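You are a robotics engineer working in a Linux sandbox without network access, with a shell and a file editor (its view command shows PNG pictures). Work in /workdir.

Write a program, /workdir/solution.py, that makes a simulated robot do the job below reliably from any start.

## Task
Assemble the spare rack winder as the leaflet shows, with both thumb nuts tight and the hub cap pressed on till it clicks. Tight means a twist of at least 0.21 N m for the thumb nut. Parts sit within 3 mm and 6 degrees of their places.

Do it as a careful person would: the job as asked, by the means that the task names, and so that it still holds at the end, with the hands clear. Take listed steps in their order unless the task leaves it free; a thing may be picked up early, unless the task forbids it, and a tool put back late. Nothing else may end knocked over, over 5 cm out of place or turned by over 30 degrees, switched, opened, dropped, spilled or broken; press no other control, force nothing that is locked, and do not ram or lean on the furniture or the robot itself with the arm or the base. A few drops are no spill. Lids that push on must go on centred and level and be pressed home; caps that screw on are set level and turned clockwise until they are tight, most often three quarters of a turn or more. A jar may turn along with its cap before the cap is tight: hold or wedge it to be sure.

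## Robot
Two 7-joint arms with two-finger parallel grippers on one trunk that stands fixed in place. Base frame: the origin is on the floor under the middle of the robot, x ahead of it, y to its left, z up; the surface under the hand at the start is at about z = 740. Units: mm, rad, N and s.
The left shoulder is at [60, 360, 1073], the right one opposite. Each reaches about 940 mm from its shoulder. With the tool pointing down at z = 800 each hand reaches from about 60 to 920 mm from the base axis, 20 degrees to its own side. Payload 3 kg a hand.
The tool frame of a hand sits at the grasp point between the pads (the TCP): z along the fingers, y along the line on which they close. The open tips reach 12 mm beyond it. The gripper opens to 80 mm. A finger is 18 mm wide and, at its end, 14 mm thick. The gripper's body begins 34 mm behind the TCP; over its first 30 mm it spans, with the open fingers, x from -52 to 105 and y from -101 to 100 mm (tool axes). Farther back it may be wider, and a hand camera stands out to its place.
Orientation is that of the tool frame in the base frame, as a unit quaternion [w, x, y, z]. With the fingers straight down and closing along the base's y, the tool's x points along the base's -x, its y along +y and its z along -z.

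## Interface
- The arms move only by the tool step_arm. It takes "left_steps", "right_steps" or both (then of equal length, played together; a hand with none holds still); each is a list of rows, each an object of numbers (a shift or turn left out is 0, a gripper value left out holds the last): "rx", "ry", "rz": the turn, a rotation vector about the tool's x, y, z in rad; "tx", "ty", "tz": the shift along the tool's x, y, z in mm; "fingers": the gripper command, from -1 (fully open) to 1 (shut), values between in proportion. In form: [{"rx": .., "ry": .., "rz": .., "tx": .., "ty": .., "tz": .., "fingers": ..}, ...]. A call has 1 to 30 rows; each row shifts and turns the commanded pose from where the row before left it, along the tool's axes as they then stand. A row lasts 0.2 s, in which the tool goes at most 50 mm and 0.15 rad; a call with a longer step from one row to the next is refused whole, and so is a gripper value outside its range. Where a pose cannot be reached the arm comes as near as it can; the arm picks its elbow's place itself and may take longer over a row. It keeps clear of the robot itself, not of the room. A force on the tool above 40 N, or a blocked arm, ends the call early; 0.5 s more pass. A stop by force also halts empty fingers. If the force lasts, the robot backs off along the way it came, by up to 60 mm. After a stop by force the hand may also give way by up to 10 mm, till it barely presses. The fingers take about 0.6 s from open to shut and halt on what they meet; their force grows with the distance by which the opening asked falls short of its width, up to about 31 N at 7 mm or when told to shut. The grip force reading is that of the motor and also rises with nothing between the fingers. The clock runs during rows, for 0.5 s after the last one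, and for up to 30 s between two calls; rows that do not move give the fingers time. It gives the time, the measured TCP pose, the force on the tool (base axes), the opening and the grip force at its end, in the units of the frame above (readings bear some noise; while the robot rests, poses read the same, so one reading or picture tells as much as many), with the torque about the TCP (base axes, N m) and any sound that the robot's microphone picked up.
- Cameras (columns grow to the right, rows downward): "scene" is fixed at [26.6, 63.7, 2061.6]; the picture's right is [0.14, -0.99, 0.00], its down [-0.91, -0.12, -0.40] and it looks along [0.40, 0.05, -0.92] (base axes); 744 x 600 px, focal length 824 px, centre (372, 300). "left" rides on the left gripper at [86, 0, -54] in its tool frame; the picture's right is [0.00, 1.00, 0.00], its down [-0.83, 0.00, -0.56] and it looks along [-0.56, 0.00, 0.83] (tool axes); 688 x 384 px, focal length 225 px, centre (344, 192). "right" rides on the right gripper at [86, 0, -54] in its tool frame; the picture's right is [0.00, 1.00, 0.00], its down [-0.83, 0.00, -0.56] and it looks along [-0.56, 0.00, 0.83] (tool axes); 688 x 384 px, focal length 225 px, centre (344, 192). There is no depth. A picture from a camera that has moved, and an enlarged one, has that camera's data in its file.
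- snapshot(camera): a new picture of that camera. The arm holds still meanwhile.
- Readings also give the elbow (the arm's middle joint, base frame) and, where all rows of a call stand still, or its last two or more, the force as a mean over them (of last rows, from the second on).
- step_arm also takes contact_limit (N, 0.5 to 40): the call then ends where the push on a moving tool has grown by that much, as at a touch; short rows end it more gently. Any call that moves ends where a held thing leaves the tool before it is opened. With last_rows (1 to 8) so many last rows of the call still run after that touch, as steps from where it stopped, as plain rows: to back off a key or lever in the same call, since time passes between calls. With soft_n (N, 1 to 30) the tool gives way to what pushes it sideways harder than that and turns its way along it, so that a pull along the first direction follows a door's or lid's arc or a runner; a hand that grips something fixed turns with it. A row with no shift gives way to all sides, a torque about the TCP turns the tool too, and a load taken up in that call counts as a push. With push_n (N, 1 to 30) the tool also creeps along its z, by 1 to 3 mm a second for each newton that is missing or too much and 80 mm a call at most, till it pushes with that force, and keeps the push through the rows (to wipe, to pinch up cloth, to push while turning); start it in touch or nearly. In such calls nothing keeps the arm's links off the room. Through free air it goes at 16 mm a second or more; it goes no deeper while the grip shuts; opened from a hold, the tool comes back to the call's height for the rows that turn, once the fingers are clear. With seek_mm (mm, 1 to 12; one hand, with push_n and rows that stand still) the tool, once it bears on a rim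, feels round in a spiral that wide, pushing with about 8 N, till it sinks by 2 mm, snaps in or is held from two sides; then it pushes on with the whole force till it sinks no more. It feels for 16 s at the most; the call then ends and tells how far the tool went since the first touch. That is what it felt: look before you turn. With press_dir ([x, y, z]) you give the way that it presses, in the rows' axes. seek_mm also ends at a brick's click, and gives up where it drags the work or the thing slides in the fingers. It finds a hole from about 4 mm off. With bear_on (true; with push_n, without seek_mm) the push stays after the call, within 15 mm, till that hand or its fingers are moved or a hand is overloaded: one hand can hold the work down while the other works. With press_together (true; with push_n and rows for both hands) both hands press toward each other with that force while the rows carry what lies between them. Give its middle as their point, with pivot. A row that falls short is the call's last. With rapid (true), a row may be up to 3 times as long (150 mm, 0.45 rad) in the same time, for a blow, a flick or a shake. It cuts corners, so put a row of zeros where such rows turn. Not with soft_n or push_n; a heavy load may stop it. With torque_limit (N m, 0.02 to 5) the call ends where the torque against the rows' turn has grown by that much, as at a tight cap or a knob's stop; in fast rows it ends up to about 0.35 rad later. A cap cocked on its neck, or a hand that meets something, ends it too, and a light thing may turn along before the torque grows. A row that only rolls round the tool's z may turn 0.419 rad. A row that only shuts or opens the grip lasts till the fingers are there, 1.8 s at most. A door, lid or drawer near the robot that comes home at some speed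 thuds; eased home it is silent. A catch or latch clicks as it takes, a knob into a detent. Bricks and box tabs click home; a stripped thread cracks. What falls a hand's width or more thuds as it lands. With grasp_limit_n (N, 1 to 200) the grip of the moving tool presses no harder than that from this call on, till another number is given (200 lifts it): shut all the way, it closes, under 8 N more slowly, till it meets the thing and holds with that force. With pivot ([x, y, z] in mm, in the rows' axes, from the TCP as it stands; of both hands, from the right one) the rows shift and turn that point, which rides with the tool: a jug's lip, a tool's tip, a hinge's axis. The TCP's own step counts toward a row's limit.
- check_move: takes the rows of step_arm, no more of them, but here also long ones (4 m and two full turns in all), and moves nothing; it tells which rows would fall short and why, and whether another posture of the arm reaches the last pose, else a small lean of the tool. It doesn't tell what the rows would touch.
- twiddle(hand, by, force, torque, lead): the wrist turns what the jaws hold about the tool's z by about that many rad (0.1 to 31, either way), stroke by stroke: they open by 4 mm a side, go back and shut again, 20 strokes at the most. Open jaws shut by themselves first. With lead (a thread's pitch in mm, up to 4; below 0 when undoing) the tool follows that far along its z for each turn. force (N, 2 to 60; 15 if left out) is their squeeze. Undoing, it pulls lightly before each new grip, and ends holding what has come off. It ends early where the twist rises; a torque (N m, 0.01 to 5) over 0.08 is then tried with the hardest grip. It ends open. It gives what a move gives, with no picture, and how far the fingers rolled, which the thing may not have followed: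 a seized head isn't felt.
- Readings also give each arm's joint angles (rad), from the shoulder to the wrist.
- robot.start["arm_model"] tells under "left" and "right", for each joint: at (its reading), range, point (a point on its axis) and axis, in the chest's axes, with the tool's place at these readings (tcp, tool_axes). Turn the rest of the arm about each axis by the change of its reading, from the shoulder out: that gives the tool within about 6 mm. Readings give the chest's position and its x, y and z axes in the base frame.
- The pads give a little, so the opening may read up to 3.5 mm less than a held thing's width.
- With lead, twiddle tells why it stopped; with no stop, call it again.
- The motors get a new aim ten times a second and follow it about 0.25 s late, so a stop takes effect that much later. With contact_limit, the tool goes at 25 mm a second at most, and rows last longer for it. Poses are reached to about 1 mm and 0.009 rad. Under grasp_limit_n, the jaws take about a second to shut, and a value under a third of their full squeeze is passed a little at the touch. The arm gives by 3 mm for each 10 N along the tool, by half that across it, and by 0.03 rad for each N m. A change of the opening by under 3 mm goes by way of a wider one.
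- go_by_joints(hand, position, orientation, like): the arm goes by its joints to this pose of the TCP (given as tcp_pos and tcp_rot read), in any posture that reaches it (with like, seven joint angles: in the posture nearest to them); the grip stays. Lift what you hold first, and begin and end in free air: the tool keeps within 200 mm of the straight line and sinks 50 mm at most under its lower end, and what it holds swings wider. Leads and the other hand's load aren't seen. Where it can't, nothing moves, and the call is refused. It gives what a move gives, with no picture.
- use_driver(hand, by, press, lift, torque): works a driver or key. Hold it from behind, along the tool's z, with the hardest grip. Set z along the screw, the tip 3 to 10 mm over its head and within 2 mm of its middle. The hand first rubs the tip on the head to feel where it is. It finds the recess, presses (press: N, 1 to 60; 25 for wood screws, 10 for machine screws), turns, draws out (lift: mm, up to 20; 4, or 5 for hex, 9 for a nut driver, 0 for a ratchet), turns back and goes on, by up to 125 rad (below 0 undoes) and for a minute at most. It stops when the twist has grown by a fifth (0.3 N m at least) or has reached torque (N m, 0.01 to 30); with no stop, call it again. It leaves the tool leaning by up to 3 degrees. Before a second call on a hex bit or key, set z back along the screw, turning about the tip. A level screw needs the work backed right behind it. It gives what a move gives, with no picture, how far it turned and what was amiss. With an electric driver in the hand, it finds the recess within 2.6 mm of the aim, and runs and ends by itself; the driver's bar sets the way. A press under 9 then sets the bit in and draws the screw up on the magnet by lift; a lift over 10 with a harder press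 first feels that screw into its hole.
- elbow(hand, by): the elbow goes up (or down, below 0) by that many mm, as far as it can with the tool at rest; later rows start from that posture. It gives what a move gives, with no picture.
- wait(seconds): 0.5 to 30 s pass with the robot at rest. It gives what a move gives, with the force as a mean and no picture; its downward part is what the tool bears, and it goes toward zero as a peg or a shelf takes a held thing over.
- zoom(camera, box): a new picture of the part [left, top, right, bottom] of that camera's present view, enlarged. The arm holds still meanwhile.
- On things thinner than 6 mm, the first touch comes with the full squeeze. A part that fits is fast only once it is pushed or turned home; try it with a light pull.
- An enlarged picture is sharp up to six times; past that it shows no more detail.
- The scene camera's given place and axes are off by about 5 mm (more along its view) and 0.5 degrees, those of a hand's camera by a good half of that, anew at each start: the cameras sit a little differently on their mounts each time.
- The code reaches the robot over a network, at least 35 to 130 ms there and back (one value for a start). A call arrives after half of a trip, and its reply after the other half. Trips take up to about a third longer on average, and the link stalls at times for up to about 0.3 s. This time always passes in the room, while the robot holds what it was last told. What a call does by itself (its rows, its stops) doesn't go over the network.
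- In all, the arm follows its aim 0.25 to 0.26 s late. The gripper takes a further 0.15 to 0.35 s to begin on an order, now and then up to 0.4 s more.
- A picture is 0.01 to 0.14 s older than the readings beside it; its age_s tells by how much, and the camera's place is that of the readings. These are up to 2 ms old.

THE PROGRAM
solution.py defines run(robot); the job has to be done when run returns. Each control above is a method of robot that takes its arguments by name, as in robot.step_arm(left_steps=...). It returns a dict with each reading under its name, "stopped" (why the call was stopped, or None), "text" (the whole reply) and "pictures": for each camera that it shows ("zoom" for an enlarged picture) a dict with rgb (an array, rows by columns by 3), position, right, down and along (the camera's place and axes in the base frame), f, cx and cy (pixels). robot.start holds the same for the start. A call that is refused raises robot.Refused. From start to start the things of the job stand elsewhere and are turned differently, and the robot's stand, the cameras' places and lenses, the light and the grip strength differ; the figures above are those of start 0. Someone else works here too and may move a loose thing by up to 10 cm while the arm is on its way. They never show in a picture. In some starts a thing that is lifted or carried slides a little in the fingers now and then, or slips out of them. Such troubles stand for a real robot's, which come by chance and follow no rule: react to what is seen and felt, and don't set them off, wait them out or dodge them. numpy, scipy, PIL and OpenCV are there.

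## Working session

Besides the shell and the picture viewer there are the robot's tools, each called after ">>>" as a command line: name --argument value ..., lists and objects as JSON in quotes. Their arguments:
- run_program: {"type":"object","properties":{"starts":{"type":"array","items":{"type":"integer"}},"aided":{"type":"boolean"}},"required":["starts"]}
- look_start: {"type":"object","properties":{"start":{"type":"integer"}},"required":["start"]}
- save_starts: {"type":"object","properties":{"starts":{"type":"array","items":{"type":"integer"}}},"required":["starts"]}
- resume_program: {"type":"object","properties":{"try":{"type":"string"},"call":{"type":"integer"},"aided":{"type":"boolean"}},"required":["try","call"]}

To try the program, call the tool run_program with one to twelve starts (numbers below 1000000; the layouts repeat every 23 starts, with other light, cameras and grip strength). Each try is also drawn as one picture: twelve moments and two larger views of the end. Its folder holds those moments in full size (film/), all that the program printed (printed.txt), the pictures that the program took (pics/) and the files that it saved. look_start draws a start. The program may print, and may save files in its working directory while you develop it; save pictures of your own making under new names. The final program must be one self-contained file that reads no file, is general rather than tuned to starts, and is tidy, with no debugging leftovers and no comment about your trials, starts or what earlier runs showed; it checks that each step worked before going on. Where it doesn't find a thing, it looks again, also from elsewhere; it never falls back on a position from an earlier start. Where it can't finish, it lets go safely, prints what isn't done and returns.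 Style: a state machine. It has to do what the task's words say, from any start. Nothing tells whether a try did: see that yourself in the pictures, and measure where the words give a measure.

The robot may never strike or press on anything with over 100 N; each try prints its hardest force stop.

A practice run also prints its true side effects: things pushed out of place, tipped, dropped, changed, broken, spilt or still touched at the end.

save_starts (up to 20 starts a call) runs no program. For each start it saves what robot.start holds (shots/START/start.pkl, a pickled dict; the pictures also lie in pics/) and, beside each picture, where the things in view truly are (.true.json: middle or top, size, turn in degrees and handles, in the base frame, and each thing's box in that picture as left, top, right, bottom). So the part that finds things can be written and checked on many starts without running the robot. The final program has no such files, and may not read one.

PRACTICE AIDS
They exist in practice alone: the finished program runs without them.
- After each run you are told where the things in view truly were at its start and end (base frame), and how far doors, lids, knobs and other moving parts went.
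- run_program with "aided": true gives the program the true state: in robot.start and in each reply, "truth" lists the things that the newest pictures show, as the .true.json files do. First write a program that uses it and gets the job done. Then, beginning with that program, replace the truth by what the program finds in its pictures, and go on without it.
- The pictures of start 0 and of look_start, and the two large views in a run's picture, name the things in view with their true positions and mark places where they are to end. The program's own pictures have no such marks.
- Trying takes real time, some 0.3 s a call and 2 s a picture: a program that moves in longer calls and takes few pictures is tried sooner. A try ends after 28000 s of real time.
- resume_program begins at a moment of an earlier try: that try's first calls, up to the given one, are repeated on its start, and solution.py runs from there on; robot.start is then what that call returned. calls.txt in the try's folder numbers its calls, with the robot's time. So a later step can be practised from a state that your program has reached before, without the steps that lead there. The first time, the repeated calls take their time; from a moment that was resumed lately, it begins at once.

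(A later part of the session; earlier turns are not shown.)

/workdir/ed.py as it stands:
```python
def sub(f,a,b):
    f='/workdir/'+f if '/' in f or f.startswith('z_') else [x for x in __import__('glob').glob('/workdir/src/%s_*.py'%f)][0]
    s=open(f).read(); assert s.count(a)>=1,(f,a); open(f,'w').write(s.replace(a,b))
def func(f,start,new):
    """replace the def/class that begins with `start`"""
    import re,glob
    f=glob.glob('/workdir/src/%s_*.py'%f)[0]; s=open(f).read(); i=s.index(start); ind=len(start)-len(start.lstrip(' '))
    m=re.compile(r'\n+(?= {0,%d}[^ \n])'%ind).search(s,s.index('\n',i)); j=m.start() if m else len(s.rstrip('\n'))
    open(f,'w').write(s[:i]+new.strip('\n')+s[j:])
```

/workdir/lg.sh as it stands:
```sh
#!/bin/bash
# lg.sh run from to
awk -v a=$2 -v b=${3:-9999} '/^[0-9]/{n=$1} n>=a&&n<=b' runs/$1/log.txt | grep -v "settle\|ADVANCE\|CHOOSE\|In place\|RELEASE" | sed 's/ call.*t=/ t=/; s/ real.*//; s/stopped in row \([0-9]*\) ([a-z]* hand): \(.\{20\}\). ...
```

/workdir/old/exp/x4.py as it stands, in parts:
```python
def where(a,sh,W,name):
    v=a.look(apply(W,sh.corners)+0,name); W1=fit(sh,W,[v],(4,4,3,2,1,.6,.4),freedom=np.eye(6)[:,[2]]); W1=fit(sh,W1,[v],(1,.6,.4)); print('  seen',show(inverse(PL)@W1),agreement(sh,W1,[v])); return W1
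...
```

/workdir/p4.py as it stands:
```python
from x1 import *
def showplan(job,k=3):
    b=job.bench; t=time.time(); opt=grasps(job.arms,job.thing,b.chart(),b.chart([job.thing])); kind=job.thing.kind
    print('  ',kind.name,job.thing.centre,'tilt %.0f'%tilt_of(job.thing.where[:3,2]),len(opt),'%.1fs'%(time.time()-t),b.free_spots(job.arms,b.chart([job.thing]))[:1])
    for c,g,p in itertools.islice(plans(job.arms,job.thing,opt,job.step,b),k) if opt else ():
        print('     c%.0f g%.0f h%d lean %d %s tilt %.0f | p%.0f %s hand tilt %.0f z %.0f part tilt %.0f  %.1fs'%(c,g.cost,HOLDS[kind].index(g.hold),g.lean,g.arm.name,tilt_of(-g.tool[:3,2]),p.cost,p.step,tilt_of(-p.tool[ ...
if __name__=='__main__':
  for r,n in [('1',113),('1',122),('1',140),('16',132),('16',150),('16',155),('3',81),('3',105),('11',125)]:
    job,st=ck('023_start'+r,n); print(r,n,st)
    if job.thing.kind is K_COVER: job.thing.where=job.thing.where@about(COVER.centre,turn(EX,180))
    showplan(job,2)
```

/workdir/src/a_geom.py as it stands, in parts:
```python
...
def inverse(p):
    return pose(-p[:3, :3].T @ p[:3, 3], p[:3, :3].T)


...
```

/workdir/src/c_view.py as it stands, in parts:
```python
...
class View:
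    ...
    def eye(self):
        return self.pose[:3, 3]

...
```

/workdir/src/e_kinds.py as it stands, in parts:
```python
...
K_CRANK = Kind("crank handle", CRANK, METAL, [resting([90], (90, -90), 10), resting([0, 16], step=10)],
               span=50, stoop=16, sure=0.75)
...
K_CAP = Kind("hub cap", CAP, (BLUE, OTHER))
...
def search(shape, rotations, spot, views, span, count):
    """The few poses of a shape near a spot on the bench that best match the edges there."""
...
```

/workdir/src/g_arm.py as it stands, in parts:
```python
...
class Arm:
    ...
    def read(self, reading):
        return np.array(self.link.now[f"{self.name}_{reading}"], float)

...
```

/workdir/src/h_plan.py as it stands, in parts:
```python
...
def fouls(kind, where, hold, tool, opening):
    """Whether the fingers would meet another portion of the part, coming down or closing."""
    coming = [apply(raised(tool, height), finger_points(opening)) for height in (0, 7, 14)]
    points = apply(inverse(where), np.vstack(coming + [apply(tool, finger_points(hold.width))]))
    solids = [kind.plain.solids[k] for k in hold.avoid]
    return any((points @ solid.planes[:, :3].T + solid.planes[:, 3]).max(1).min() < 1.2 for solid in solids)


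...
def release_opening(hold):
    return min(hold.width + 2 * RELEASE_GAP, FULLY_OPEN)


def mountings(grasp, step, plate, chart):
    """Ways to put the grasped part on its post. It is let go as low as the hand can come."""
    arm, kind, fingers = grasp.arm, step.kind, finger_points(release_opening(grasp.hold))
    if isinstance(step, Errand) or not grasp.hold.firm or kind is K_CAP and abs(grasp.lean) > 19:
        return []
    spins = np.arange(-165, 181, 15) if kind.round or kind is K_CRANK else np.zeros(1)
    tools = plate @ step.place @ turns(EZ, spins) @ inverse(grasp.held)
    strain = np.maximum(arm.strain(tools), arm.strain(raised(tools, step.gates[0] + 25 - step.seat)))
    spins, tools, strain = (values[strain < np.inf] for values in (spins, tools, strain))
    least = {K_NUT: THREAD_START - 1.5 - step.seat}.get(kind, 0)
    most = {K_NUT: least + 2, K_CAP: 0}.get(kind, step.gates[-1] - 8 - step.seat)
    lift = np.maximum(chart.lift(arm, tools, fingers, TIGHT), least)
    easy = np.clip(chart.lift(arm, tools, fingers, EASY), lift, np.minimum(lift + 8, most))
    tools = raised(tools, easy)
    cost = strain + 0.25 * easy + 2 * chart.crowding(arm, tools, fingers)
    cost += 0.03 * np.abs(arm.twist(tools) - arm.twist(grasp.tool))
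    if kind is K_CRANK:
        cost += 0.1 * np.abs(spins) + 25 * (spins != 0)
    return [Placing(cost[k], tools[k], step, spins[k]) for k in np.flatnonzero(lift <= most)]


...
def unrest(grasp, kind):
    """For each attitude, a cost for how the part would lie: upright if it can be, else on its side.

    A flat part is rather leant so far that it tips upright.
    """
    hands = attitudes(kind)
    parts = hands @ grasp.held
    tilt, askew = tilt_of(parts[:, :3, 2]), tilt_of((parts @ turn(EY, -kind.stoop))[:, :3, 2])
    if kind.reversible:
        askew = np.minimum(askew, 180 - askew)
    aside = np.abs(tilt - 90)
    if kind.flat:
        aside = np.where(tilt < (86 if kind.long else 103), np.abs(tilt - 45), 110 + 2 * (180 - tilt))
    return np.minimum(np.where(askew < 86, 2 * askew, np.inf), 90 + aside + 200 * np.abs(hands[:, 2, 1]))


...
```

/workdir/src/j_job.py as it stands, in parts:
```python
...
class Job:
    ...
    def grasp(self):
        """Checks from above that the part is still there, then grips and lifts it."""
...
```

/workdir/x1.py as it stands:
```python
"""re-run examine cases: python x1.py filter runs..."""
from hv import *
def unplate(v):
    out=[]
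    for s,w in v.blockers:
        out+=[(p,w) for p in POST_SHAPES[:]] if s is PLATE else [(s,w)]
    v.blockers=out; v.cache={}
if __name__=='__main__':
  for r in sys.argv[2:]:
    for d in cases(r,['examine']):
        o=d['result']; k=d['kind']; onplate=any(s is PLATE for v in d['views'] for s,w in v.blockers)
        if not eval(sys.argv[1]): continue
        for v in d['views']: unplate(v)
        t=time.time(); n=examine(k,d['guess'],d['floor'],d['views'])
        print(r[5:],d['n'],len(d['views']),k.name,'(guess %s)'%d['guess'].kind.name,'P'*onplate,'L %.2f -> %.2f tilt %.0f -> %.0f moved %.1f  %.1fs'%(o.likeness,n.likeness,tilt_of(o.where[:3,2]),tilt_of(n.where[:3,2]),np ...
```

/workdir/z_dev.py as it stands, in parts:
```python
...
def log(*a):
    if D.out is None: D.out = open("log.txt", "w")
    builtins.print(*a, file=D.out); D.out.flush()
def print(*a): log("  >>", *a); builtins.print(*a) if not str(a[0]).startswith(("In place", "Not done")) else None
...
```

```bash
cd /workdir && n=$(grep "CHOOSE \[crank" runs/026_start239/log.txt | head -1 | cut -d' ' -f1); W=190 ./lg.sh 026_start239 $n $((n+45)); cat src/i_pose.py
```

```text
131 INSPECT [crank handle on the shaft] t=953
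 examine p542 crank handle [ 571.5 -165. 750.4] t90 y6.2 off 5.9 L0.80
132 PLAN [crank handle on the shaft] t=960
 grasp right c79 lean60 op36 h2 [ 572. -170. 756.] tilt30 tw42 st462 
133 GRASP [crank handle on the shaft] t=960
 loose p545 [-0.1 0. ] L0.75
134 CARRY [crank handle on the shaft] t=995
 held p550 d [ 0.4 -0.1 -0.8] r [ 0.1 -0.6 0. ] L0.61 op19.0
 placing c52 [712. -52. 841.] tilt61 tw40 st639 part [715. -56.5 836. ] t[-0. -0.] y40.7
135 ALIGN [crank handle on the shaft] t=1006
 held p554 d [-1.6 -0.6 2. ] r [0.9 0.6 0.9] L0.96 op19.0
 plate p555 moved [-0.5 0.8] yaw -89.34 m0.72
136 INSERT [crank handle on the shaft] t=1013
 at [24.9 0.6 94.1] t[-0. -1.5] y130.1 F [ 0.8 -0.1 -1.1]
138 CHECK [crank handle on the shaft] t=1019
 plate p565 moved [-0.1 -0.3] yaw -89.43 m0.70
 mounted p564 [25. 0. 62.8] t[-0. 0.] y-170.3 L0.14
 mounted p567 [ 25. -0. 101.6] t[ 0. -0.] y-5.1 L0.12
 mounted p569 [ 25. -0. 103.9] t[-0. -0.] y0.4 L0.11
 >> The crank handle on the shaft does not show.
139 SURVEY [crank handle on the shaft] t=1033
 found 16s cap [ 702 -203] t2 1.24, handle [777 -43] t108 0.85 MISSING []
141 INSPECT [crank handle on the shaft] t=1072
 examine p599 crank handle [763.4 -93.7 760.1] t110 y114.4 off 0.4 L0.80
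142 PLAN [crank handle on the shaft] t=1103
 grasp right c134 lean-108 op36 h2 [771. -91. 766.] tilt14 tw-39 st690 
143 GRASP [crank handle on the shaft] t=1103
 loose p602 [ 0.3 -0.5] L0.90
144 CARRY [crank handle on the shaft] t=1122
 held p606 d [-1.1 0.1 0.9] r [-0. -0.5 0.4] L1.06 op18.7
 placing c93 [483. -89. 768.] tilt18 tw-48 st375 part [480.3 -90.5 757.8] t90 y120.0
145 SET_DOWN [crank handle on the shaft] t=1131
 held p609 d [0.3 0.1 3.1] r [13.1 -1.6 -4.1] L0.84 op17.7
 stop: r6 the force on the too [482.9 -90.2 770.7] [-0.3 0.3 -0.9]
146 INSPECT [crank handle on the shaft] t=1138
 examine p616 crank handle [490. -83.5 749.8] t90 y118.7 off 13.6 L0.91
147 PLAN [crank handle on the shaft] t=1144
 grasp right c76 lean-48 op36 h2 [495. -81. 756.] tilt42 tw-48 st602 
148 GRASP [crank handle on the shaft] t=1144
 loose p619 [ 0.4 -0.2] L0.77
149 CARRY [crank handle on the shaft] t=1175
 >> carry: the crank handle is no longer in the fingers
150 RECOVER [crank handle on the shaft] t=1175
 >> The crank handle has slipped out of the fingers.
 stop: r1 the held thing left [497.1 -80.5 795.3] [-0.5 -0.6 0.8]
 >> recover: the right arm was stopped: stopped in row 1 (right hand): the held thing left the tool; the commanded pose is now the measured one
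151 RECOVER [crank handle on the shaft] t=1177
153 SURVEY [crank handle on the shaft] t=1180
 found 5s cap [ 702 -203] t1 1.22, handle [500 -34] t90 0.97 MISSING []
155 INSPECT [crank handle on the shaft] t=1219
 examine p656 crank handle [486.9 -85.1 750.3] t90 y117.4 off 0.8 L0.84
156 PLAN [crank handle on the shaft] t=1231
 grasp left c78 lean-48 op36 h2 [492. -82. 756.] tilt42 tw106 st605 
157 GRASP [crank handle on the shaft] t=1231
 loose p659 [0.6 0.2] L0.64
158 CARRY [crank handle on the shaft] t=1264
 held p664 d [ 0.3 -0.4 0.1] r [-0.1 0. -0.2] L0.91 op19.0
 placing c46 [710. -51. 820.] tilt48 tw24 st581 part [714.3 -56. 814.7] t[-0. -0.] y40.6
159 ALIGN [crank handle on the shaft] t=1276
 held p668 d [-0.4 -0. 0.2] r [-0.1 -0.3 -0.2] L0.56 op19.0
 plate p669 moved [-0.4 0.4] yaw -89.27 m0.50
160 INSERT [crank handle on the shaft] t=1282
 at [25.3 0.4 73.4] t[-0.2 -0.4] y130.1 F [-0.8 -2.9 -0.8]
162 CHECK [crank handle on the shaft] t=1288
 plate p679 moved [ 1.1 -0.6] yaw -89.52 m0.83
 mounted p678 [25. 0. 63.8] t[-0. 0.1] y107.0 L0.82
163 ADJUST [crank handle on the shaft] t=1297
165 CHECK [crank handle on the shaft] t=1314
 plate p690 moved [-0.3 -0.5] yaw -89.43 m0.83
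 mounted p689 [25. 0. 63.8] t[0. 0.1] y39.2 L0.93
168 INSPECT [hub cap on the shaft] t=1315
 examine p694 hub cap [ 701.8 -203.1 749.3] t[-1. -0.1] y9.8 off 0.4 L1.29
169 PLAN [hub cap on the shaft] t=1322
 grasp right c2 lean0 op37 h0 [ 702. -203. 765.] tilt0 tw12 st580 
170 GRASP [hub cap on the shaft] t=1322
 loose p697 [0.4 0.2] L1.24
171 CARRY [hub cap on the shaft] t=1334
 held p701 d [-0.1 0.1 -0.1] r [-0.1 -0.6 0.1] L1.05 op19.6
 placing c0 [715. -58. 849.] tilt1 tw6 st636 part [714.8 -56.6 834. ] t[-0. 0.] y15.6
172 ALIGN [hub cap on the shaft] t=1338
 held p704 d [ 0.3 -0. -0.2] r [-0. 0.2 -0.1] L1.04 op19.6
 plate p705 moved [0.2 0.4] yaw -89.43 m0.78
173 INSERT [hub cap on the shaft] t=1346
 at [25.3 0. 97.3] t[-0.1 -0.2] y105.4 F [-0.2 0.6 0.2]
174 PRESS [hub cap on the shaft] t=1347
 ~ heard: snap
 F [-4.4 0.8 10.1] Tz -0.03 fastened True
# --------------------------------------------------------------------------
# Following known things by sight
# --------------------------------------------------------------------------

def lying_flat(where):
    return shift(*where[:2, 3], TABLE) @ turn(EZ, heading(where[:3, 0]))


def straightened(thing, slack):
    """The thing, set exactly on end if it is seen so within some degrees."""
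    axis = thing.where[:3, 2]
    end = EZ * np.sign(axis[2])
    where = about(thing.centre, swing(axis, end)) @ thing.where if angle_between(axis, end) < slack else thing.where
    return Thing(thing.kind, where, thing.likeness, examined=True)


def follow_plate(where, views, span=5):
    """The wall plate's pose, sought within a span (mm) of where it was, and how well the views agree."""
    across = np.linspace(-span, span, 2 * int(span ** 0.65) + 1)
    blur = (across[1] - across[0]) / 2
    starts = [best_shift(PLATE, where @ turn(EZ, a), views, lattice(across, across, [0]), blur)
              for a in np.arange(-(span // 12), span // 12 + 1) * 4]
    starts = [where] + best_of(starts, 3)
    fits = [fit(PLATE, start, views, (2 * blur, 2, 2, 1.5, 1, 0.7, 0.5), FLAT) for start in starts]
    return max(((agreement(PLATE, where, views), where) for where in fits), key=by_cost)[::-1]


def is_hidden(shape, where, view):
    """Whether too few of the shape's edges can show in a view to fix its place."""
    _, _, normals, weights = trace(shape, where, view)
    return np.linalg.eigvalsh(normals.T @ (normals * weights[:, None]))[0] < 5


def follow_loose(thing, view):
    """A thing on the bench as one more view shows it."""
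    freedom = FLAT[:, :2] if thing.kind.round else FLAT
    where = fit(thing.kind.plain, thing.where, [view], (3, 2.5, 2, 1.5, 1), freedom)
    likeness = judge(thing.kind, where, [view]).likeness
    if thing.kind.teeth:
        closely = sharpen(thing.kind, where, [view], freedom=FLAT)
        likeness = max(likeness, appraise(thing.kind, closely, [view]).likeness)
    return Thing(thing.kind, where, likeness)


def follow_held(kind, grasp, view):
    """The held part. It may have slid between the pads, turned about their line or rolled about its own."""
    hold, views = grasp.hold, [view]
    guess, closing = view.tool @ grasp.held, view.tool[:3, 1]
    across = unit(np.cross(closing, apply(guess, hold.point) - view.eye))
    deeper, slides = np.cross(across, closing), np.arange(-12, 12.5, 0.75)[:, None] * across

    def own_axis(where):
        return (where @ hold.frame)[:3, 2]

    def settled(start):
        axes = np.column_stack([closing, own_axis(start), np.cross(closing, own_axis(start))])
        limits = dict(freedom=block_diag(view.tool[:3, :3], axes), pivot=apply(start, hold.point),
                      doubt=np.array([4, 0.5, 4, 0.1, 0.05, 0.015]))
        return sharpen(kind, fit(kind.plain, start, views, (2, 1.5, 1.5, 1), **limits), views, **limits)

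    def merit(where):
        slid = np.linalg.norm(apply(where, hold.point) - apply(guess, hold.point))
        turned = angle_between(where[:3, 2], guess[:3, 2]) if kind.round else 2.5 * turn_between(where, guess)
        return agreement(kind.shape, where, views, 1.5) - 0.003 * slid - 0.001 * turned

    where, passes = guess, [(kind.plain, closing, 32), (kind.shape, closing, 20)]
    if kind in (K_PAWL, K_CRANK):
        passes.insert(0, (kind.plain, own_axis(guess), 88))
    for shape, axis, most in passes:
        tries = [pose(depth * deeper) @ about(apply(where, hold.point), turn(axis, angle)) @ where
                 for depth in range(-8, 9, 4) for angle in range(-most, most + 1, 4)]
        starts = best_of([best_shift(shape, start, views, slides, 0.5) for start in tries], 6)
        where = max(map(settled, [where] + starts), key=merit)
    return appraise(kind, where, views)


def follow_mounted(step, plate, views):
    """The step's part at whatever height and spin it has on its post."""
    kind, place = step.kind, plate @ step.place
    spins = np.arange(0, 360, 5) if kind in (K_PAWL, K_CRANK) else [0]
    rises = np.arange(0, step.gates[0] - step.seat, 1.0)[:, None] * EZ
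    starts = [best_shift(kind.plain, place @ turn(EZ, a), views, rises, 1.5 if len(spins) > 1 else 0.7) for a in spins]
    starts = [place] + best_of(starts, 3)
    limits = dict(doubt=np.array([0.05, 0.05, 5, 0.002, 0.002, 0.2]))
    fits = [sharpen(kind, fit(kind.plain, start, views, (2.5, 2, 1.5), pivot=start[:3, 3], **limits), views,
                    pivot=start[:3, 3], **limits) for start in starts]
    return likeliest(appraise(kind, raised(where, max(place[2, 3] - 1 - where[2, 3], 0)), views) for where in fits)
```

```bash
cd /workdir && cat > t.py <<'E'
import glob,re
for f in sorted(glob.glob('runs/02[1-6]_*/log.txt')):
    L=open(f).read().split('\n'); cur='';g=p=at=None
    for l in L:
        if re.match(r'\d',l): cur=l
        if 'crank' not in cur: continue
        if l.startswith('    grasp'): g=' '.join(l.split()[2:6])
        if l.startswith('    placing'): p=re.search(r'tilt\d+',l).group(0)
        if l.startswith('    at'): at=re.search(r'([\d.]+) *\] t.*y(-?[\d.]+) F',l).groups()
        if l.startswith('    mounted') and at:
            m=re.search(r'([\d.]+) *\] t.*y(-?[\d.]+) L(\S+)',l).groups()
            print(f[5:-8].ljust(14),g.ljust(24),p,'released',at,'->',m); at=None
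E
python t.py; cat src/b_parts.py; cat src/f_chart.py
```

```text
021_start10    c61 lean-48 op34 h1      tilt47 released ('64.3', '-50.4') -> ('63.8', '-46.5', '0.86')
021_start12    c24 lean0 op36 h0        tilt0 released ('63.2', '40.1') -> ('63.5', '39.9', '1.00')
021_start14    c65 lean-48 op34 h1      tilt50 released ('64.6', '100.2') -> ('63.8', '101.7', '0.88')
021_start2     c7 lean0 op36 h0         tilt7 released ('64.7', '40.2') -> ('63.2', '39.0', '0.72')
021_start22    c82 lean-48 op36 h2      tilt48 released ('75.4', '40.0') -> ('71.2', '127.9', '0.97')
021_start4     c104 lean-60 op36 h2     tilt61 released ('86.1', '40.1') -> ('62.8', '144.1', '1.01')
021_start6     c76 lean-48 op36 h2      tilt50 released ('74.', '29.4') -> ('63.3', '139.6', '0.89')
021_start7     c63 lean-54 op34 h1      tilt53 released ('63.8', '-50.0') -> ('63.4', '-53.1', '0.92')
021_start8     c60 lean-48 op34 h1      tilt49 released ('63.3', '-19.1') -> ('64.9', '-16.6', '0.92')
021_start9     c77 lean54 op34 h1       tilt55 released ('63.1', '145.1') -> ('63.8', '144.4', '0.78')
022_start115   c2 lean0 op36 h0         tilt0 released ('63.5', '39.9') -> ('62.8', '39.8', '1.03')
022_start116   c81 lean-60 op36 h2      tilt60 released ('74.8', '-52.5') -> ('64.2', '-41.6', '0.95')
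022_start118   c8 lean0 op36 h0         tilt0 released ('63.3', '39.8') -> ('62.7', '39.3', '1.06')
022_start120   c82 lean-48 op36 h2      tilt48 released ('76.3', '39.9') -> ('64.1', '40.4', '0.87')
022_start128   c73 lean60 op36 h2       tilt61 released ('86.4', '40.5') -> ('86.', '40.1', '0.81')
022_start130   c77 lean60 op36 h2       tilt59 released ('79.9', '40.1') -> ('104.1', '39.0', '0.05')
022_start130   c2 lean0 op36 h0         tilt0 released ('63.1', '40.3') -> ('63.1', '39.2', '0.96')
022_start131   c7 lean0 op36 h0         tilt0 released ('63.4', '39.7') -> ('62.9', '39.4', '0.91')
022_start132   c109 lean-60 op29 h2     tilt59 released ('82.3', '130.0') -> ('62.9', '134.4', '0.91')
022_start133   c98 lean-60 op36 h2      tilt61 released ('84.5', '39.9') -> ('63.4', '13.3', '0.82')
022_start134   c0 lean0 op36 h0         tilt2 released ('64.', '39.8') -> ('63.6', '39.8', '0.83')
022_start135   c83 lean-48 op36 h2      tilt48 released ('75.3', '40.1') -> ('85.3', '33.0', '0.85')
022_start136   c77 lean-48 op36 h2      tilt48 released ('77.6', '-79.9') -> ('63.8', '-82.0', '0.72')
023_start1     c95 lean60 op36 h2       tilt61 released ('80.7', '40.7') -> ('91.7', '0.8', '0.06')
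023_start1     c83 lean-48 op36 h2      tilt48 released ('105.9', '39.7') -> ('63.9', '30.6', '0.20')
023_start1     c83 lean-60 op36 h2      tilt60 released ('79.8', '39.3') -> ('63.2', '69.5', '0.96')
023_start14    c81 lean-48 op36 h2      tilt49 released ('75.6', '130.2') -> ('63.8', '97.7', '0.91')
023_start20    c95 lean-60 op36 h2      tilt60 released ('113.1', '37.6') -> ('100.8', '-116.4', '0.05')
023_start20    c9 lean0 op36 h0         tilt0 released ('63.4', '40.5') -> ('63.6', '40.0', '0.97')
023_start8     c94 lean60 op36 h2       tilt62 released ('78.5', '144.9') -> ('81.2', '-4.6', '0.09')
023_start8     c76 lean-48 op36 h2      tilt48 released ('82.1', '40.0') -> ('64.1', '53.1', '0.85')
026_start232   c83 lean-54 op36 h2      tilt54 released ('78.1', '-30.4') -> ('72.4', '-49.5', '0.97')
026_start234   c102 lean-60 op36 h2     tilt59 released ('83.', '39.9') -> ('63.6', '8.8', '0.80')
026_start236   c82 lean-48 op36 h2      tilt46 released ('76.', '39.9') -> ('63.8', '33.3', '0.91')
026_start238   c89 lean-42 op36 h2      tilt42 released ('77.', '-49.8') -> ('63.9', '-74.8', '0.77')
026_start239   c79 lean60 op36 h2       tilt61 released ('94.1', '130.1') -> ('62.8', '-170.3', '0.14')
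026_start239   c78 lean-48 op36 h2      tilt48 released ('73.4', '130.1') -> ('63.8', '107.0', '0.82')
026_start240   c84 lean-60 op36 h2      tilt60 released ('80.2', '-80.0') -> ('103.3', '134.3', '0.09')
026_start240   c103 lean-54 op36 h2     tilt53 released ('69.9', '40.0') -> ('63.6', '98.6', '0.91')
026_start241   c2 lean0 op36 h0         tilt0 released ('63.8', '40.1') -> ('63.', '39.3', '1.04')
026_start242   c24 lean0 op36 h0        tilt0 released ('63.2', '39.8') -> ('63.5', '39.6', '1.02')
026_start244   c81 lean-48 op36 h2      tilt48 released ('71.8', '54.9') -> ('64.', '48.9', '0.95')
026_start249   c0 lean0 op36 h0         tilt2 released ('63.7', '39.9') -> ('63.5', '40.6', '0.69')
026_start252   c82 lean-48 op36 h2      tilt47 released ('74.1', '39.9') -> ('69.', '38.1', '0.89')
# --------------------------------------------------------------------------
# The winder. Each part has its origin under its bore, with z up the bore.
# --------------------------------------------------------------------------

TABLE = 740.0
PLATE_TOP = 8.0
# Posts on the wall plate: x, y, radius, height of the tip.
POSTS = {"left stud": (-72, 0, 3.9, 76.5), "axle": (-20, 0, 3.9, 65.2), "shaft": (25, 0, 3.9, 104),
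         "right stud": (72, 0, 3.9, 76.5), "pin": (50, -30, 2.6, 29), "stop": (31, -36.4, 3, 16.5)}


def box(x0, x1, y0, y1, z0, z1):
    return prism(oblong(x0, x1, y0, y1), z0, z1)


def bore(radius, height, x=0.0):
    return [(circle(radius, (x, 0), 24), 0, -1), (circle(radius, (x, 0), 24), height, 1)]


def wheel(teeth, profile, height):
    return prism(toothed(teeth, profile), 0, height, core=circle(min(r for _, r in profile)))


PLATE = Shape(
    [prism(oblong(-104.7, 104.7, -49.9, 49.9, 12), 1.5, PLATE_TOP)]
    + [lathe((r, PLATE_TOP), (r, top - 1), (r - 1, top), centre=(x, y)) for x, y, r, top in POSTS.values()],
    [(circle(2.5, (92 * a, 37 * b), 18), PLATE_TOP, 1) for a in (-1, 1) for b in (-1, 1)]
    + [(oblong(-75.2, -15, -47, -34.7), PLATE_TOP, 1)], spacing=2)
POST_SHAPES = [Shape([post], spacing=50) for post in PLATE.solids[1:]]
RATCHET = Shape([wheel(12, [(0, 16), (0.06, 12.6)], 10), rod(7.9, 10, 26)], bore(4.4, 26), spacing=0.8)
PAWL = Shape([rod(6.95, 0, 19.8), prism([(4, -4.7), (27.7, -1.3), (24.1, 3), (4, 5.2)], 0.5, 8.8)],
             bore(3.3, 19.8), spacing=0.8)
DRUM = Shape([rod(27, 0.3, 1.8), rod(26.2, 1.8, 12), rod(27, 12, 13.7)], bore(4.4, 13.7))
LARGE_GEAR = Shape([wheel(44, [(-0.34, 32), (-0.1, 35.3), (0.1, 35.3), (0.34, 32)], 7.8), rod(12, 7.8, 18)],
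                   bore(4.3, 18), spacing=1.5)
SMALL_GEAR = Shape([wheel(14, [(-0.32, 9.9), (-0.11, 12.8), (0.11, 12.8), (0.32, 9.9)], 20)], bore(4.4, 20))
SLEEVE = Shape([rod(8.9, 0, 47.3)], bore(4.5, 47.3))
ARROWS = [(np.array([(-55, 2.4 * s), (-35, 2.4 * s), (-45, 14.3 * s)]), 7.9, 1) for s in (1, -1)]
COVER = Shape([box(-86, 86, -22, 22, 0, 7.9)], [ring for x in (-72, -20, 25, 72) for ring in bore(4.9, 7.9, x)] + ARROWS)
NUT = Shape([rod(8, 0, 5), rod(13.55, 5, 15)], bore(4.2, 15), spacing=0.8)
CRANK = Shape([rod(10, 0, 30), prism([(6.5, -7.5), (85.7, -5.8), (85.7, 5.8), (6.5, 7.5)], 22, 30),
               lathe((5.4, 30), (8.1, 33.5), (9, 37), (9, 66.5), (8.3, 68.7), (6.5, 70), centre=(80, 0))], bore(4.4, 30))
CAP = Shape([lathe((10.4, 0), (10.4, 12.8), (6.3, 15), (1, 16))], bore(4.4, 16)[:1], spacing=0.8)

# One finger, from the face of its pad outward along y.
FINGER = Shape([box(-9.5, 9.5, -0.5, 15, -10, 12.5), box(-11, 11, 11, 27, -40, -21),
                Solid((oblong(-11, 11, 15, 27), -27), (oblong(-9.5, 9.5, 8, 15), -10))], spacing=50)


PALM = Shape([Solid((oblong(-30, 30, -102, 102), -66), (oblong(-19, 19, -102, 102), -34))], spacing=50)


def hand_parts(tool, opening):
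    return [(PALM, tool)] + [(FINGER, tool @ turn(EZ, a) @ shift(0, opening / 2, 0)) for a in (0, 180)]
# --------------------------------------------------------------------------
# What is in the hand's way
# --------------------------------------------------------------------------

def slab(outline, half_width, spacing):
    """Points round an outline in x and z that is drawn out to both sides along y."""
    outline = np.array(outline, float)
    rim = [point for a, b in zip(outline, np.roll(outline, -1, 0))
           for point in np.linspace(a, b, int(np.ceil(np.linalg.norm(b - a) / spacing)), endpoint=False)]
    across = np.linspace(-half_width, half_width, int(np.ceil(2 * half_width / spacing)) + 1)
    return np.array([(x, y, z) for x, z in rim for y in across])


FINGER_POINTS = slab([(0, 12), (14, 12), (15, -10), (27, -27), (27, -34), (12, -34), (8, -12), (0, -10)], 9, 5)
HAND_POINTS = np.vstack(
    [slab([(19, -34), (25, -42), (31, -55), (31, -100), (-31, -100), (-31, -55), (-25, -42), (-19, -34)], 101, 10.2),
     slab([(-52, -36), (-28, -36), (-28, -80), (-52, -80)], 14, 10),
     slab([(88, -43), (105, -68), (85, -82), (35, -112), (28, -100), (68, -56)], 15, 10)]
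    + [at_height(circle(52, count=18), z) for z in range(-100, -271, -17)])
WRIST_POINTS = 62 * unit(lattice((-2, -1, 0, 1, 2), (-2, -1, 0, 1, 2), [-1]))

# Margins in mm: beside and under the fingers, then beside and under the rest of the hand.
TIGHT, EASY, WIDE = (2, 1.5, 5, 4), (5, 2, 14, 10), (14, 15, 14, 15)


def finger_points(opening):
    one = FINGER_POINTS[:, [1, 0, 2]] + (0, opening / 2, 0)
    return np.vstack([one, one * (1, -1, 1)])


def carried(tools, points):
    """Where points of the tool frame are for each of some tool poses."""
    return points @ tools[..., :3, :3].swapaxes(-1, -2) + tools[..., None, :3, 3]


def raised(tools, heights):
    out = np.array(tools)
    out[..., 2, 3] += heights
    return out


def stamp(heights, solid, where):
    """Raises the map to the upper surface of a solid."""
    rows, columns = cells(apply(where, solid.corners))
    patch = np.s_[rows.min():rows.max() + 1, columns.min():columns.max() + 1]
    normals = solid.planes[:, :3] @ where[:3, :3].T
    slope = np.where(np.abs(normals[:, 2]) < 1e-6, 1e-6, normals[:, 2])
    outside = cell_middles(*np.mgrid[patch]) @ normals[:, :2].T + solid.planes[:, 3] - normals @ where[:3, 3]
    levels = -outside / slope
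    top, bottom = levels[..., slope > 0].min(-1), levels[..., slope < 0].max(-1)
    heights[patch] = np.where(top >= bottom, np.maximum(heights[patch], top), heights[patch])


class Chart:
    """The height of everything on the bench. From a pose that clears it, the way straight up is free."""

    def __init__(self, ground, bodies):
        self.heights = ground.copy()
        for shape, where in bodies:
            for solid in shape.solids:
                stamp(self.heights, solid, where)
        self.grown = {margin: cv2.dilate(self.heights, disc(margin)) for margin in (2, 5, 14)}

    def overlap(self, points, margin):
        return (self.grown[margin][cells(points)] - points[..., 2]).max(-1)

    def under_fingers(self, tools, fingers, margins):
        return self.overlap(carried(tools, fingers), margins[0]) + margins[1]

    def under_hand(self, arm, tools, margins):
        hand = np.concatenate([carried(tools, HAND_POINTS), arm.wrist(tools)[..., None, :] + WRIST_POINTS], -2)
        return self.overlap(hand, margins[2]) + margins[3]

    def lift(self, arm, tools, fingers, margins):
        """How far each tool pose must rise to keep the margins; `fingers` are points of the tool frame."""
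        return np.maximum(self.under_fingers(tools, fingers, margins), self.under_hand(arm, tools, margins))

    def crowding(self, arm, tools, fingers):
        """A cost for tool poses that leave less room than is easy."""
        return np.clip(self.lift(arm, tools, fingers, EASY), 0, 15)

    def hides(self, point, radius, eyes):
        """For each eye, by how much things outside the radius stand above its line of sight to the point."""
        lines = point + np.linspace(0.05, 0.7, 50)[:, None] * (eyes - point)[:, None]
        beyond = np.linalg.norm((lines - point)[..., :2], axis=-1) > radius
        return np.maximum((self.grown[2][cells(lines)] - lines[..., 2]) * beyond, 0).max(1)


class Cavern(Chart):
    """A chart that also knows the room under overhanging solids, from where the way up is not free."""

    def __init__(self, ground, bodies):
        super().__init__(ground, bodies)
        floor, depths = ground.copy(), np.full(MAP_SIZE, -2 * TABLE, np.float32)
        for shape, where in bodies:
            for solid in shape.solids:
                if apply(where, solid.corners)[:, 2].min() < TABLE + 25:
                    stamp(floor, solid, where)
                else:
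                    stamp(depths, solid, np.diag([1, 1, -1, 1]) @ where)
        self.floors = {margin: cv2.dilate(floor, disc(margin)) for margin in self.grown}
        self.ceiling = -cv2.dilate(depths, disc(4)) - 3

    def overlap(self, points, margin):
        at, z = cells(points), points[..., 2]
        return (np.where(z < self.ceiling[at], self.floors[margin][at], self.grown[margin][at]) - z).max(-1)


class Bench:
    """What is known of the bench: unnamed things as heights, the loose parts, and the winder so far."""

    def __init__(self):
        self.ground = np.full(MAP_SIZE, TABLE + 110, np.float32)
        self.floor = self.bare = self.plate = None
        self.loose = []
        self.mounted = {}  # step: the part's pose on the wall plate

    def winder(self, without=()):
        parts = [(step.kind.plain, self.plate @ where) for step, where in self.mounted.items() if step not in without]
        return [] if self.plate is None else [(PLATE, self.plate)] + parts

    def bodies(self, without=()):
        return self.winder(without) + [thing.body for thing in self.loose if thing not in without]

    def screens(self, thing):
        """The bodies that may hide a loose thing: all others but the flat of the wall plate."""
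        return [(post, self.plate) for post in POST_SHAPES] + self.bodies(without=[thing])[1:]

    def chart(self, without=(), more=()):
        """The chart without some things or steps, and with more bodies."""
        return Chart(self.ground, self.bodies(without) + list(more))

    def neighbours(self, point, radius):
        """The loose things near a point, nearest first."""
        distances = {thing: np.linalg.norm((thing.centre - point)[:2]) for thing in self.loose}
        return sorted((thing for thing in self.loose if distances[thing] < radius), key=distances.get)

    def adopt(self, scan):
        """Takes the scan's heights, but for where the known bodies account for them."""
        self.ground, self.floor, self.bare = scan.heights.copy(), scan.floor, scan.bare
        for shape, where in self.bodies():
            self.clear(shape, where, 25 if shape is PLATE else 10)

    def clear(self, shape, where, margin):
        patch = footprint(shape, where, margin)
        self.ground[patch] = self.floor[patch]

    def free_spots(self, arms, chart):
        """Places that both arms reach, with level bench all round and far from its edge, best first."""
        top = ndimage.binary_fill_holes(self.bare)
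        level = cv2.morphologyEx(self.floor, cv2.MORPH_GRADIENT, disc(2)) == 0
        free = top & level & (chart.heights <= self.floor + 1)
        rows, columns = (index[::10, ::10].ravel() for index in np.indices(MAP_SIZE))
        room, inland = (CELL * ndimage.distance_transform_edt(np.pad(mask, 1))[rows + 1, columns + 1] for mask in (free, top))
        spots = np.column_stack([cell_middles(rows, columns), self.floor[rows, columns]])
        hands = np.array([hand_down(spot + 20 * EZ) for spot in spots])
        stretch = np.max([arm.stretch(hands) for arm in arms], 0)
        cost = np.maximum(stretch - 620, 0) + 3 * np.maximum(75 - room, 0) + np.maximum(150 - inland, 0) + 0.05 * stretch
        cost[room < 35] = np.inf
        return [spots[k] for k in np.argsort(cost)[:12:4] if cost[k] < np.inf]
```

```bash
cd /workdir && cat > t.py <<'E'
import glob,re
for f in sorted(glob.glob('runs/0[12]*_*/log.txt')):
    L=open(f).read().split('\n'); cur='';out=[]
    for l in L:
        if re.match(r'\d',l): cur=l
        if 'crank' not in cur: continue
        try:
            if l.startswith('    grasp'): out.append('| G '+' '.join(l.split()[2:6]).replace('lean','').replace(' op36','').replace(' op34',''))
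            if l.startswith('    placing'): out.append('P'+re.search(r'tilt\d+',l).group(0)[4:]+'/'+re.search(r'\] t(\[.*\]|\d+)',l).group(1).replace(' ',''))
            if l.startswith('    examine'): out.append('E'+re.search(r'\] t(\[.*\]|\d+)',l).group(1).replace(' ',''))
            if l.startswith('    held'):
                r=[float(x) for x in re.search(r' r \[(.*?)\]',l).group(1).split()]
                if max(map(abs,r))>5: out.append('turned%d'%max(map(abs,r)))
            if l.startswith('    at'): out.append('INS')
            if 'slipped' in l: out.append('SLIP')
            if 'did not' in l: out.append('NOT')
            if 'fell short' in l: out.append('SHORT')
        except Exception as e: pass
    s=' '.join(out)
    if 'h1' in s or 'h3' in s: print(f[5:-8],s[:420])
E
python t.py; cat src/e_kinds.py | sed -n 1,75p
```

```text
018_start0 E90 | G c58 -42 h1 P45/[-0.0.] INS
018_start3 E91 | G c69 -48 h1 turned16 P31/[0.-0.] P28/[0.-0.] INS
018_start5 E90 | G c92 -96 h2 P6/89 E89 | G c65 -48 h1 E91 E89 | G c80 60 h2 turned10 P50/[-0.0.] INS E81 | G c101 54 h2 P54/[-0.0.] INS
020_start1 E99 | G c40 -48 op24 h3 P0/90 E90 | G c61 -48 h1 P48/[0.-0.] INS SLIP E91 | G c90 60 h2 P60/[-0.0.] INS
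020_start11 E90 | G c68 54 h1 P54/[-0.-0.] turned5 INS
020_start14 E90 | G c61 -48 h1 P47/[0.0.] INS
020_start21 E89 | G c105 -108 h2 P18/91 E89 | G c60 -48 h1 P48/[-0.0.] NOT INS INS
021_start10 E90 | G c92 -48 op27 h1 NOT E90 | G c34 90 op17 h3 P0/90 E89 | G c61 -48 h1 P48/[0.0.] NOT INS NOT INS turned61 turned61 P47/[0.0.] INS
021_start14 E89 | G c65 -48 h1 P50/[0.0.] NOT INS INS
021_start2 E93 | G c68 -54 h1 P51/[-0.-0.] NOT INS NOT INS NOT INS turned64 NOT INS P48/[-0.-0.] turned72 P53/[-0.0.] turned5 NOT INS P48/[0.3-0.9] E[2.3-8.9] | G c7 0 h0 turned6 P7/[0.-0.] INS
021_start7 E90 | G c63 -54 h1 P53/[0.0.] INS
021_start8 E89 | G c60 -48 h1 P49/[0.0.] NOT INS INS
021_start9 E88 | G c77 54 h1 P55/[0.0.] INS
022_start115 E91 | G c64 54 h1 P56/[1.5-15.9] E[-0.2-15.2] | G c2 0 h0 P0/[-0.-0.] INS
022_start116 E99 | G c42 -48 op24 h3 NOT E99 | G c55 -54 op24 h3 NOT E99 | G c92 -54 op24 h3 SLIP E97 | G c142 -60 op29 h2 SLIP E90 | G c81 -60 h2 P60/[0.0.] INS
022_start118 E90 | G c64 60 h1 P56/[-16.5-2.7] E[-16.4-0.3] | G c8 0 h0 P0/[-0.0.] INS
022_start130 E90 | G c102 120 h1 SLIP E90 | G c70 -42 op24 h3 P0/89 E90 | G c77 60 h2 P59/[-0.0.] INS E90 | G c74 -72 h1 SLIP E90 | G c74 -72 h1 P54/[14.4-8.] E[-3.5-15.] | G c2 0 h0 P0/[-0.0.] INS
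022_start131 E90 | G c71 60 h1 P61/[0.15.8] E[-1.515.4] | G c7 0 h0 P0/[0.-0.] INS
022_start135 E89 | G c22 -78 op24 h3 P0/90 E90 | G c83 -48 h2 P48/[-0.0.] INS
023_start1 E99 | G c86 -96 h2 P6/90 E89 | G c95 60 h2 P61/[0.-0.] INS E89 | G c21 -90 op24 h3 P0/90 E90 | G c101 -60 h2 SLIP E73 | G c101 84 h1 SLIP E89 | G c87 -90 h2 P0/90 E89 | G c83 -48 h2 P48/[-0.-0.] INS E75 | G c101 84 h1 P60/24 E[-10.9-11.2] | G c5 6 h0 SLIP E90 | G c83 -60 h2 P60/[0.0.] turned9 turned7 INS
023_start11 E89 | G c67 54 h1 P56/[-15.21.7] E[-15.8-5.9] | G c8 0 h0 SLIP E90 | G c82 -48 h2 SLIP E104 | G c84 -60 h2 SLIP E21 E20 E20 E[5.54.2] E94
023_start20 E89 | G c23 -78 op24 h3 P0/89 E90 | G c83 -48 h2 SLIP E88 | G c95 -60 h2 P60/[0.-0.] turned18 turned5 NOT INS turned11 SLIP E90 E92 E90 | G c23 102 op24 h3 P0/90 E90 | G c20 90 op24 h3 P0/89 E90 | G c69 60 h1 P56/[-10.312.7] E[-13.38.] | G c9 0 h0 P0/[0.-0.] INS
023_start3 E91 | G c65 60 h1 P56/[-16.5-4.]
026_start241 E89 | G c66 54 h1 P56/[-14.91.4] E[-15.30.8] | G c2 0 h0 P0/[0.-0.] INS
# --------------------------------------------------------------------------
# Recognition
# --------------------------------------------------------------------------

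def resting(tilts, sides=(0,), step=30):
    """Rotations of a part that leans by the tilts toward some sides of its own, at all headings."""
    return [turn(EZ, yaw) @ turn(EY, tilt) @ turn(EZ, -side)
            for tilt in tilts for side in sides for yaw in np.arange(0, 360, step)]


class Kind:
    """A sort of part: its shape and colours, and groups of ways it may lie, likeliest first.

    A toothed part also has a plain shape, for pictures too coarse to show its teeth.
    It is sought within a span (mm) of where its colours show, and a likeness above `sure` ends the search.
    Stood on the bare bench, a part may stoop by some degrees toward its own x.
    """

    def __init__(self, name, shape, colours, rests=None, reversible=False, teeth=0, plain=None, span=10, stoop=0,
                 sure=0.85):
        self.name, self.shape, self.colours, self.sure = name, shape, colours, sure
        _, width, height = np.ptp(shape.corners, axis=0)
        self.round, self.long, self.reversible = rests is None, span > 20, reversible
        self.flat = height < 0.6 * width
        self.teeth, self.plain, self.span, self.stoop = teeth, plain or shape, span, stoop
        overturned = [] if reversible else resting((120, 150)) + [turn(EY, 180)]
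        self.rests = rests or [[np.eye(4)], resting((25, 55, 90)) + overturned]


METAL = (GREY, DARK)
K_PLATE = Kind("wall plate", PLATE, (STEEL, DARK), [resting([0], step=6)], span=30)
K_COVER = Kind("cover plate", COVER, METAL, [resting([0], step=6)], span=30)
K_CRANK = Kind("crank handle", CRANK, METAL, [resting([90], (90, -90), 10), resting([0, 16], step=10)],
               span=50, stoop=16, sure=0.75)
K_LARGE = Kind("large gear", LARGE_GEAR, (GOLD,), teeth=44,
               plain=Shape([rod(34.3, 0, 8), rod(12, 8, 18)], bore(4.3, 18)))
K_DRUM = Kind("wire drum", DRUM, METAL, reversible=True)
K_RATCHET = Kind("ratchet wheel", RATCHET, METAL, teeth=12, plain=Shape([rod(14.7, 0, 10), rod(7.9, 10, 26)], bore(4.4, 26)))
K_SLEEVE = Kind("spacer sleeve", SLEEVE, METAL, reversible=True)
K_SMALL = Kind("small gear", SMALL_GEAR, (GOLD,), reversible=True, teeth=14, plain=Shape([rod(12.2, 0, 20)], bore(4.4, 20)))
K_NUT = Kind("thumb nut", NUT, (GOLD,), sure=1.1)
K_PAWL = Kind("pawl", PAWL, (RED,), [resting([0], step=20), resting([90], (80, -80, 180), 20) + resting([180, 150], step=20)])
K_CAP = Kind("hub cap", CAP, (BLUE, OTHER))
SEARCH_ORDER = [K_PLATE, K_COVER, K_LARGE, K_DRUM, K_PAWL, K_CAP, K_NUT, K_SMALL, K_RATCHET, K_SLEEVE, K_CRANK]


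def colour_match(kind, where, views):
    """The share of the kind's colours inside its silhouette, less that in a band round it."""
    counts = np.zeros((2, 2))
    for view in views:
        label, mask = view.materials(), view.silhouette([(kind.plain, where)])
        x, y, w, h = cv2.boundingRect(mask)
        band = int(np.clip(4 * view.scale(where[:3, 3]), 4, 24))
        crop = np.s_[max(y - band, 0):y + h + band, max(x - band, 0):x + w + band]
        label, mask = label[crop], mask[crop]
        near, far = (cv2.dilate(mask, np.ones((2 * r + 1,) * 2)) for r in (band // 3, band))
        for row, part in zip(counts, (mask > 0, far > near)):
            row += np.isin(label[part], kind.colours).sum(), (label[part] != UNSEEN).sum()
    inside, around = counts[:, 0] / (counts[:, 1] + 20)
    return inside - around


class Thing:
    """A part at a pose. Its likeness is about 0.4 by chance and above 1 for a clear sighting."""

    def __init__(self, kind, where, likeness=0.0, examined=False):
        self.kind, self.where, self.likeness, self.examined = kind, where, likeness, examined

    @property
    def centre(self):
        return apply(self.where, self.kind.shape.centre)

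    @property
    def corners(self):
        return apply(self.where, self.kind.shape.corners)
```

```bash
cd /workdir && export OMP_NUM_THREADS=1 && cat > e.py <<'E'
from ed import *
sub('h','''def mountings(grasp, step, plate, chart):''','''def is_hooked(grasp, kind):
    """Whether the crank, held upright, has its arm over a finger, which would lift it again on the way up."""
    return kind is K_CRANK and fouls(kind, np.eye(4), grasp.hold, inverse(grasp.held), release_opening(grasp.hold))


def mountings(grasp, step, plate, chart):''')
sub('h','''    if isinstance(step, Errand) or not grasp.hold.firm or kind is K_CAP and abs(grasp.lean) > 19:
        return []''','''    unfit = not grasp.hold.firm or is_hooked(grasp, kind) or kind is K_CAP and abs(grasp.lean) > 19
    if unfit or isinstance(step, Errand):
        return []''')
sub('h','''    return np.minimum(np.where(askew < 86, 2 * askew, np.inf), 90 + aside + 200 * np.abs(hands[:, 2, 1]))''',
'''    stands = (askew < 86) & (not is_hooked(grasp, kind))
    return np.minimum(np.where(stands, 2 * askew, np.inf), 90 + aside + 200 * np.abs(hands[:, 2, 1]))''')
E
python e.py; cat > t.py <<'E'
from p4 import *
seen=set()
for f in sorted(glob.glob('runs/02[126]_*/log.txt'))[::-1]:
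    run=f[5:-8]; lay=int(run.split('start')[1])%23
    ns=[int(l.split()[0]) for l in open(f) if ' PLAN [crank handle on' in l]
    if lay in seen or not ns: continue
    seen.add(lay)
    try: job,st=ck(run,ns[0])
    except Exception as e: print(run,e); continue
    print(run,'L',lay,end=''); showplan(job,1)
E
timeout 560 python t.py
```

```text
026_start252 L 22   crank handle [ 584.49 -289.    758.33] tilt 89 214 0.7s [array([431.,   1., 740.])]
     c260 g88 h2 lean 96 right tilt 7 | p91 None hand tilt 6 z 755 part tilt 90  3.7s
026_start249 L 19   crank handle [ 632.25 -153.55  784.18] tilt 0 2000 0.9s [array([431.,   1., 740.])]
     c1 g0 h0 lean 0 left tilt 0 | p1 crank handle on the shaft hand tilt 0 z 834 part tilt 0  1.1s
026_start244 L 14   crank handle [608.24  52.64 749.83] tilt 90 674 0.9s [array([491.,  41., 740.])]
     c163 g67 h1 lean -42 left tilt 48 | p16 None hand tilt 44 z 774 part tilt 16  6.6s
026_start242 L 12   crank handle [737.89 -79.53 784.07] tilt 0 1490 0.7s [array([491.,   1., 740.])]
     c20 g19 h0 lean 0 left tilt 0 | p1 crank handle on the shaft hand tilt 0 z 834 part tilt 0  0.8s
026_start241 L 11   crank handle [ 581.75 -249.86  758.8 ] tilt 89 749 0.7s [array([431.,  21., 740.])]
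     c151 g61 h1 lean 54 left tilt 35 | p10 None hand tilt 56 z 773 part tilt 16  4.0s
026_start240 L 10   crank handle [ 736.03 -235.1   758.8 ] tilt 90 530 0.6s [array([491.,   1., 740.])]
     c186 g94 h1 lean -42 right tilt 48 | p12 None hand tilt 44 z 775 part tilt 16  6.3s
026_start239 L 9   crank handle [ 614.39 -195.54  754.2 ] tilt 90 1029 1.1s [array([491.,   1., 740.])]
     c192 g22 h3 lean -84 right tilt 0 | p90 None hand tilt 0 z 763 part tilt 90  7.5s
026_start238 L 8   crank handle [ 584.94 -331.78  758.64] tilt 89 690 0.6s [array([431.,   1., 740.])]
     c162 g65 h1 lean -42 right tilt 47 | p17 None hand tilt 44 z 774 part tilt 16  3.9s
026_start236 L 6   crank handle [471.5  147.76 749.01] tilt 90 1530 1.5s [array([451.,   1., 740.])]
     c166 g66 h1 lean 60 right tilt 30 | p20 None hand tilt 56 z 774 part tilt 17  7.7s
026_start234 L 4   crank handle [ 718.98 -100.45  750.02] tilt 90 84 0.5s [array([431.,   1., 740.])]
     c255 g80 h2 lean -72 left tilt 18 | p95 None hand tilt 18 z 756 part tilt 90  2.7s
026_start232 L 2   crank handle [ 521.96 -290.53  754.3 ] tilt 93 1228 1.1s [array([431.,   1., 740.])]
     c186 g72 h1 lean -48 right tilt 45 | p34 None hand tilt 39 z 772 part tilt 20  7.1s
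022_start136 L 21   crank handle [852.14 -67.29 754.14] tilt 90 18 0.1s [array([491.,   1., 740.])]
     c279 g106 h2 lean -108 right tilt 18 | p93 None hand tilt 18 z 763 part tilt 90  0.7s
022_start135 L 20   crank handle [504.11  13.03 749.27] tilt 89 1192 1.4s [array([431.,   1., 740.])]
     c193 g22 h3 lean 78 left tilt 13 | p90 None hand tilt 0 z 766 part tilt 90  7.4s
022_start133 L 18   crank handle [721.01 -36.86 750.19] tilt 90 153 0.6s [array([431.,   1., 740.])]
     c240 g110 h1 lean 72 right tilt 18 | p50 None hand tilt 60 z 787 part tilt 12  3.9s
022_start132 L 17   crank handle [806.81  76.51 750.09] tilt 90 15 0.3s [array([491.,   1., 740.])]
     c282 g106 h2 lean -72 left tilt 18 | p96 None hand tilt 18 z 756 part tilt 90  1.1s
022_start131 L 16   crank handle [700.49 148.29 754.01] tilt 90 378 0.7s [array([431.,   1., 740.])]
     c163 g71 h1 lean 60 left tilt 30 | p12 None hand tilt 61 z 782 part tilt 16  4.4s
022_start130 L 15   crank handle [635.32  12.2  753.17] tilt 90 63 0.6s [array([431.,   1., 740.])]
     c277 g102 h1 lean 120 left tilt 30 | p95 None hand tilt 30 z 766 part tilt 90  1.7s
022_start128 L 13   crank handle [ 577.41 -163.98  755.62] tilt 90 1338 1.1s [array([451.,   1., 740.])]
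     c169 g74 h1 lean 60 left tilt 30 | p16 None hand tilt 56 z 774 part tilt 17  7.0s
022_start120 L 5   crank handle [540.93  89.89 749.72] tilt 90 372 1.0s [array([431.,   1., 740.])]
     c259 g88 h2 lean -96 right tilt 6 | p91 None hand tilt 6 z 755 part tilt 90  6.3s
022_start118 L 3   crank handle [430.31   1.94 765.79] tilt 17 12338 6.2s [array([431.,   1., 740.])]
     c10 g8 h0 lean 0 left tilt 17 | p3 crank handle on the shaft hand tilt 0 z 834 part tilt 0  6.6s
022_start116 L 1   crank handle [ 756.   -120.46  755.3 ] tilt 99 118 0.3s [array([431.,   1., 740.])]
     c212 g42 h3 lean -48 right tilt 44 | p90 None hand tilt 0 z 786 part tilt 90  1.7s
022_start115 L 0   crank handle [ 590.04 -112.54  758.99] tilt 91 1068 1.2s [array([431.,   1., 740.])]
     c154 g64 h1 lean 54 right tilt 37 | p10 None hand tilt 56 z 773 part tilt 16  7.5s
021_start7 L 7   crank handle [ 619.3  -225.03  754.41] tilt 90 1026 1.1s [array([491.,   1., 740.])]
     c179 g67 h1 lean -48 right tilt 42 | p32 None hand tilt 39 z 772 part tilt 20  6.9s
```

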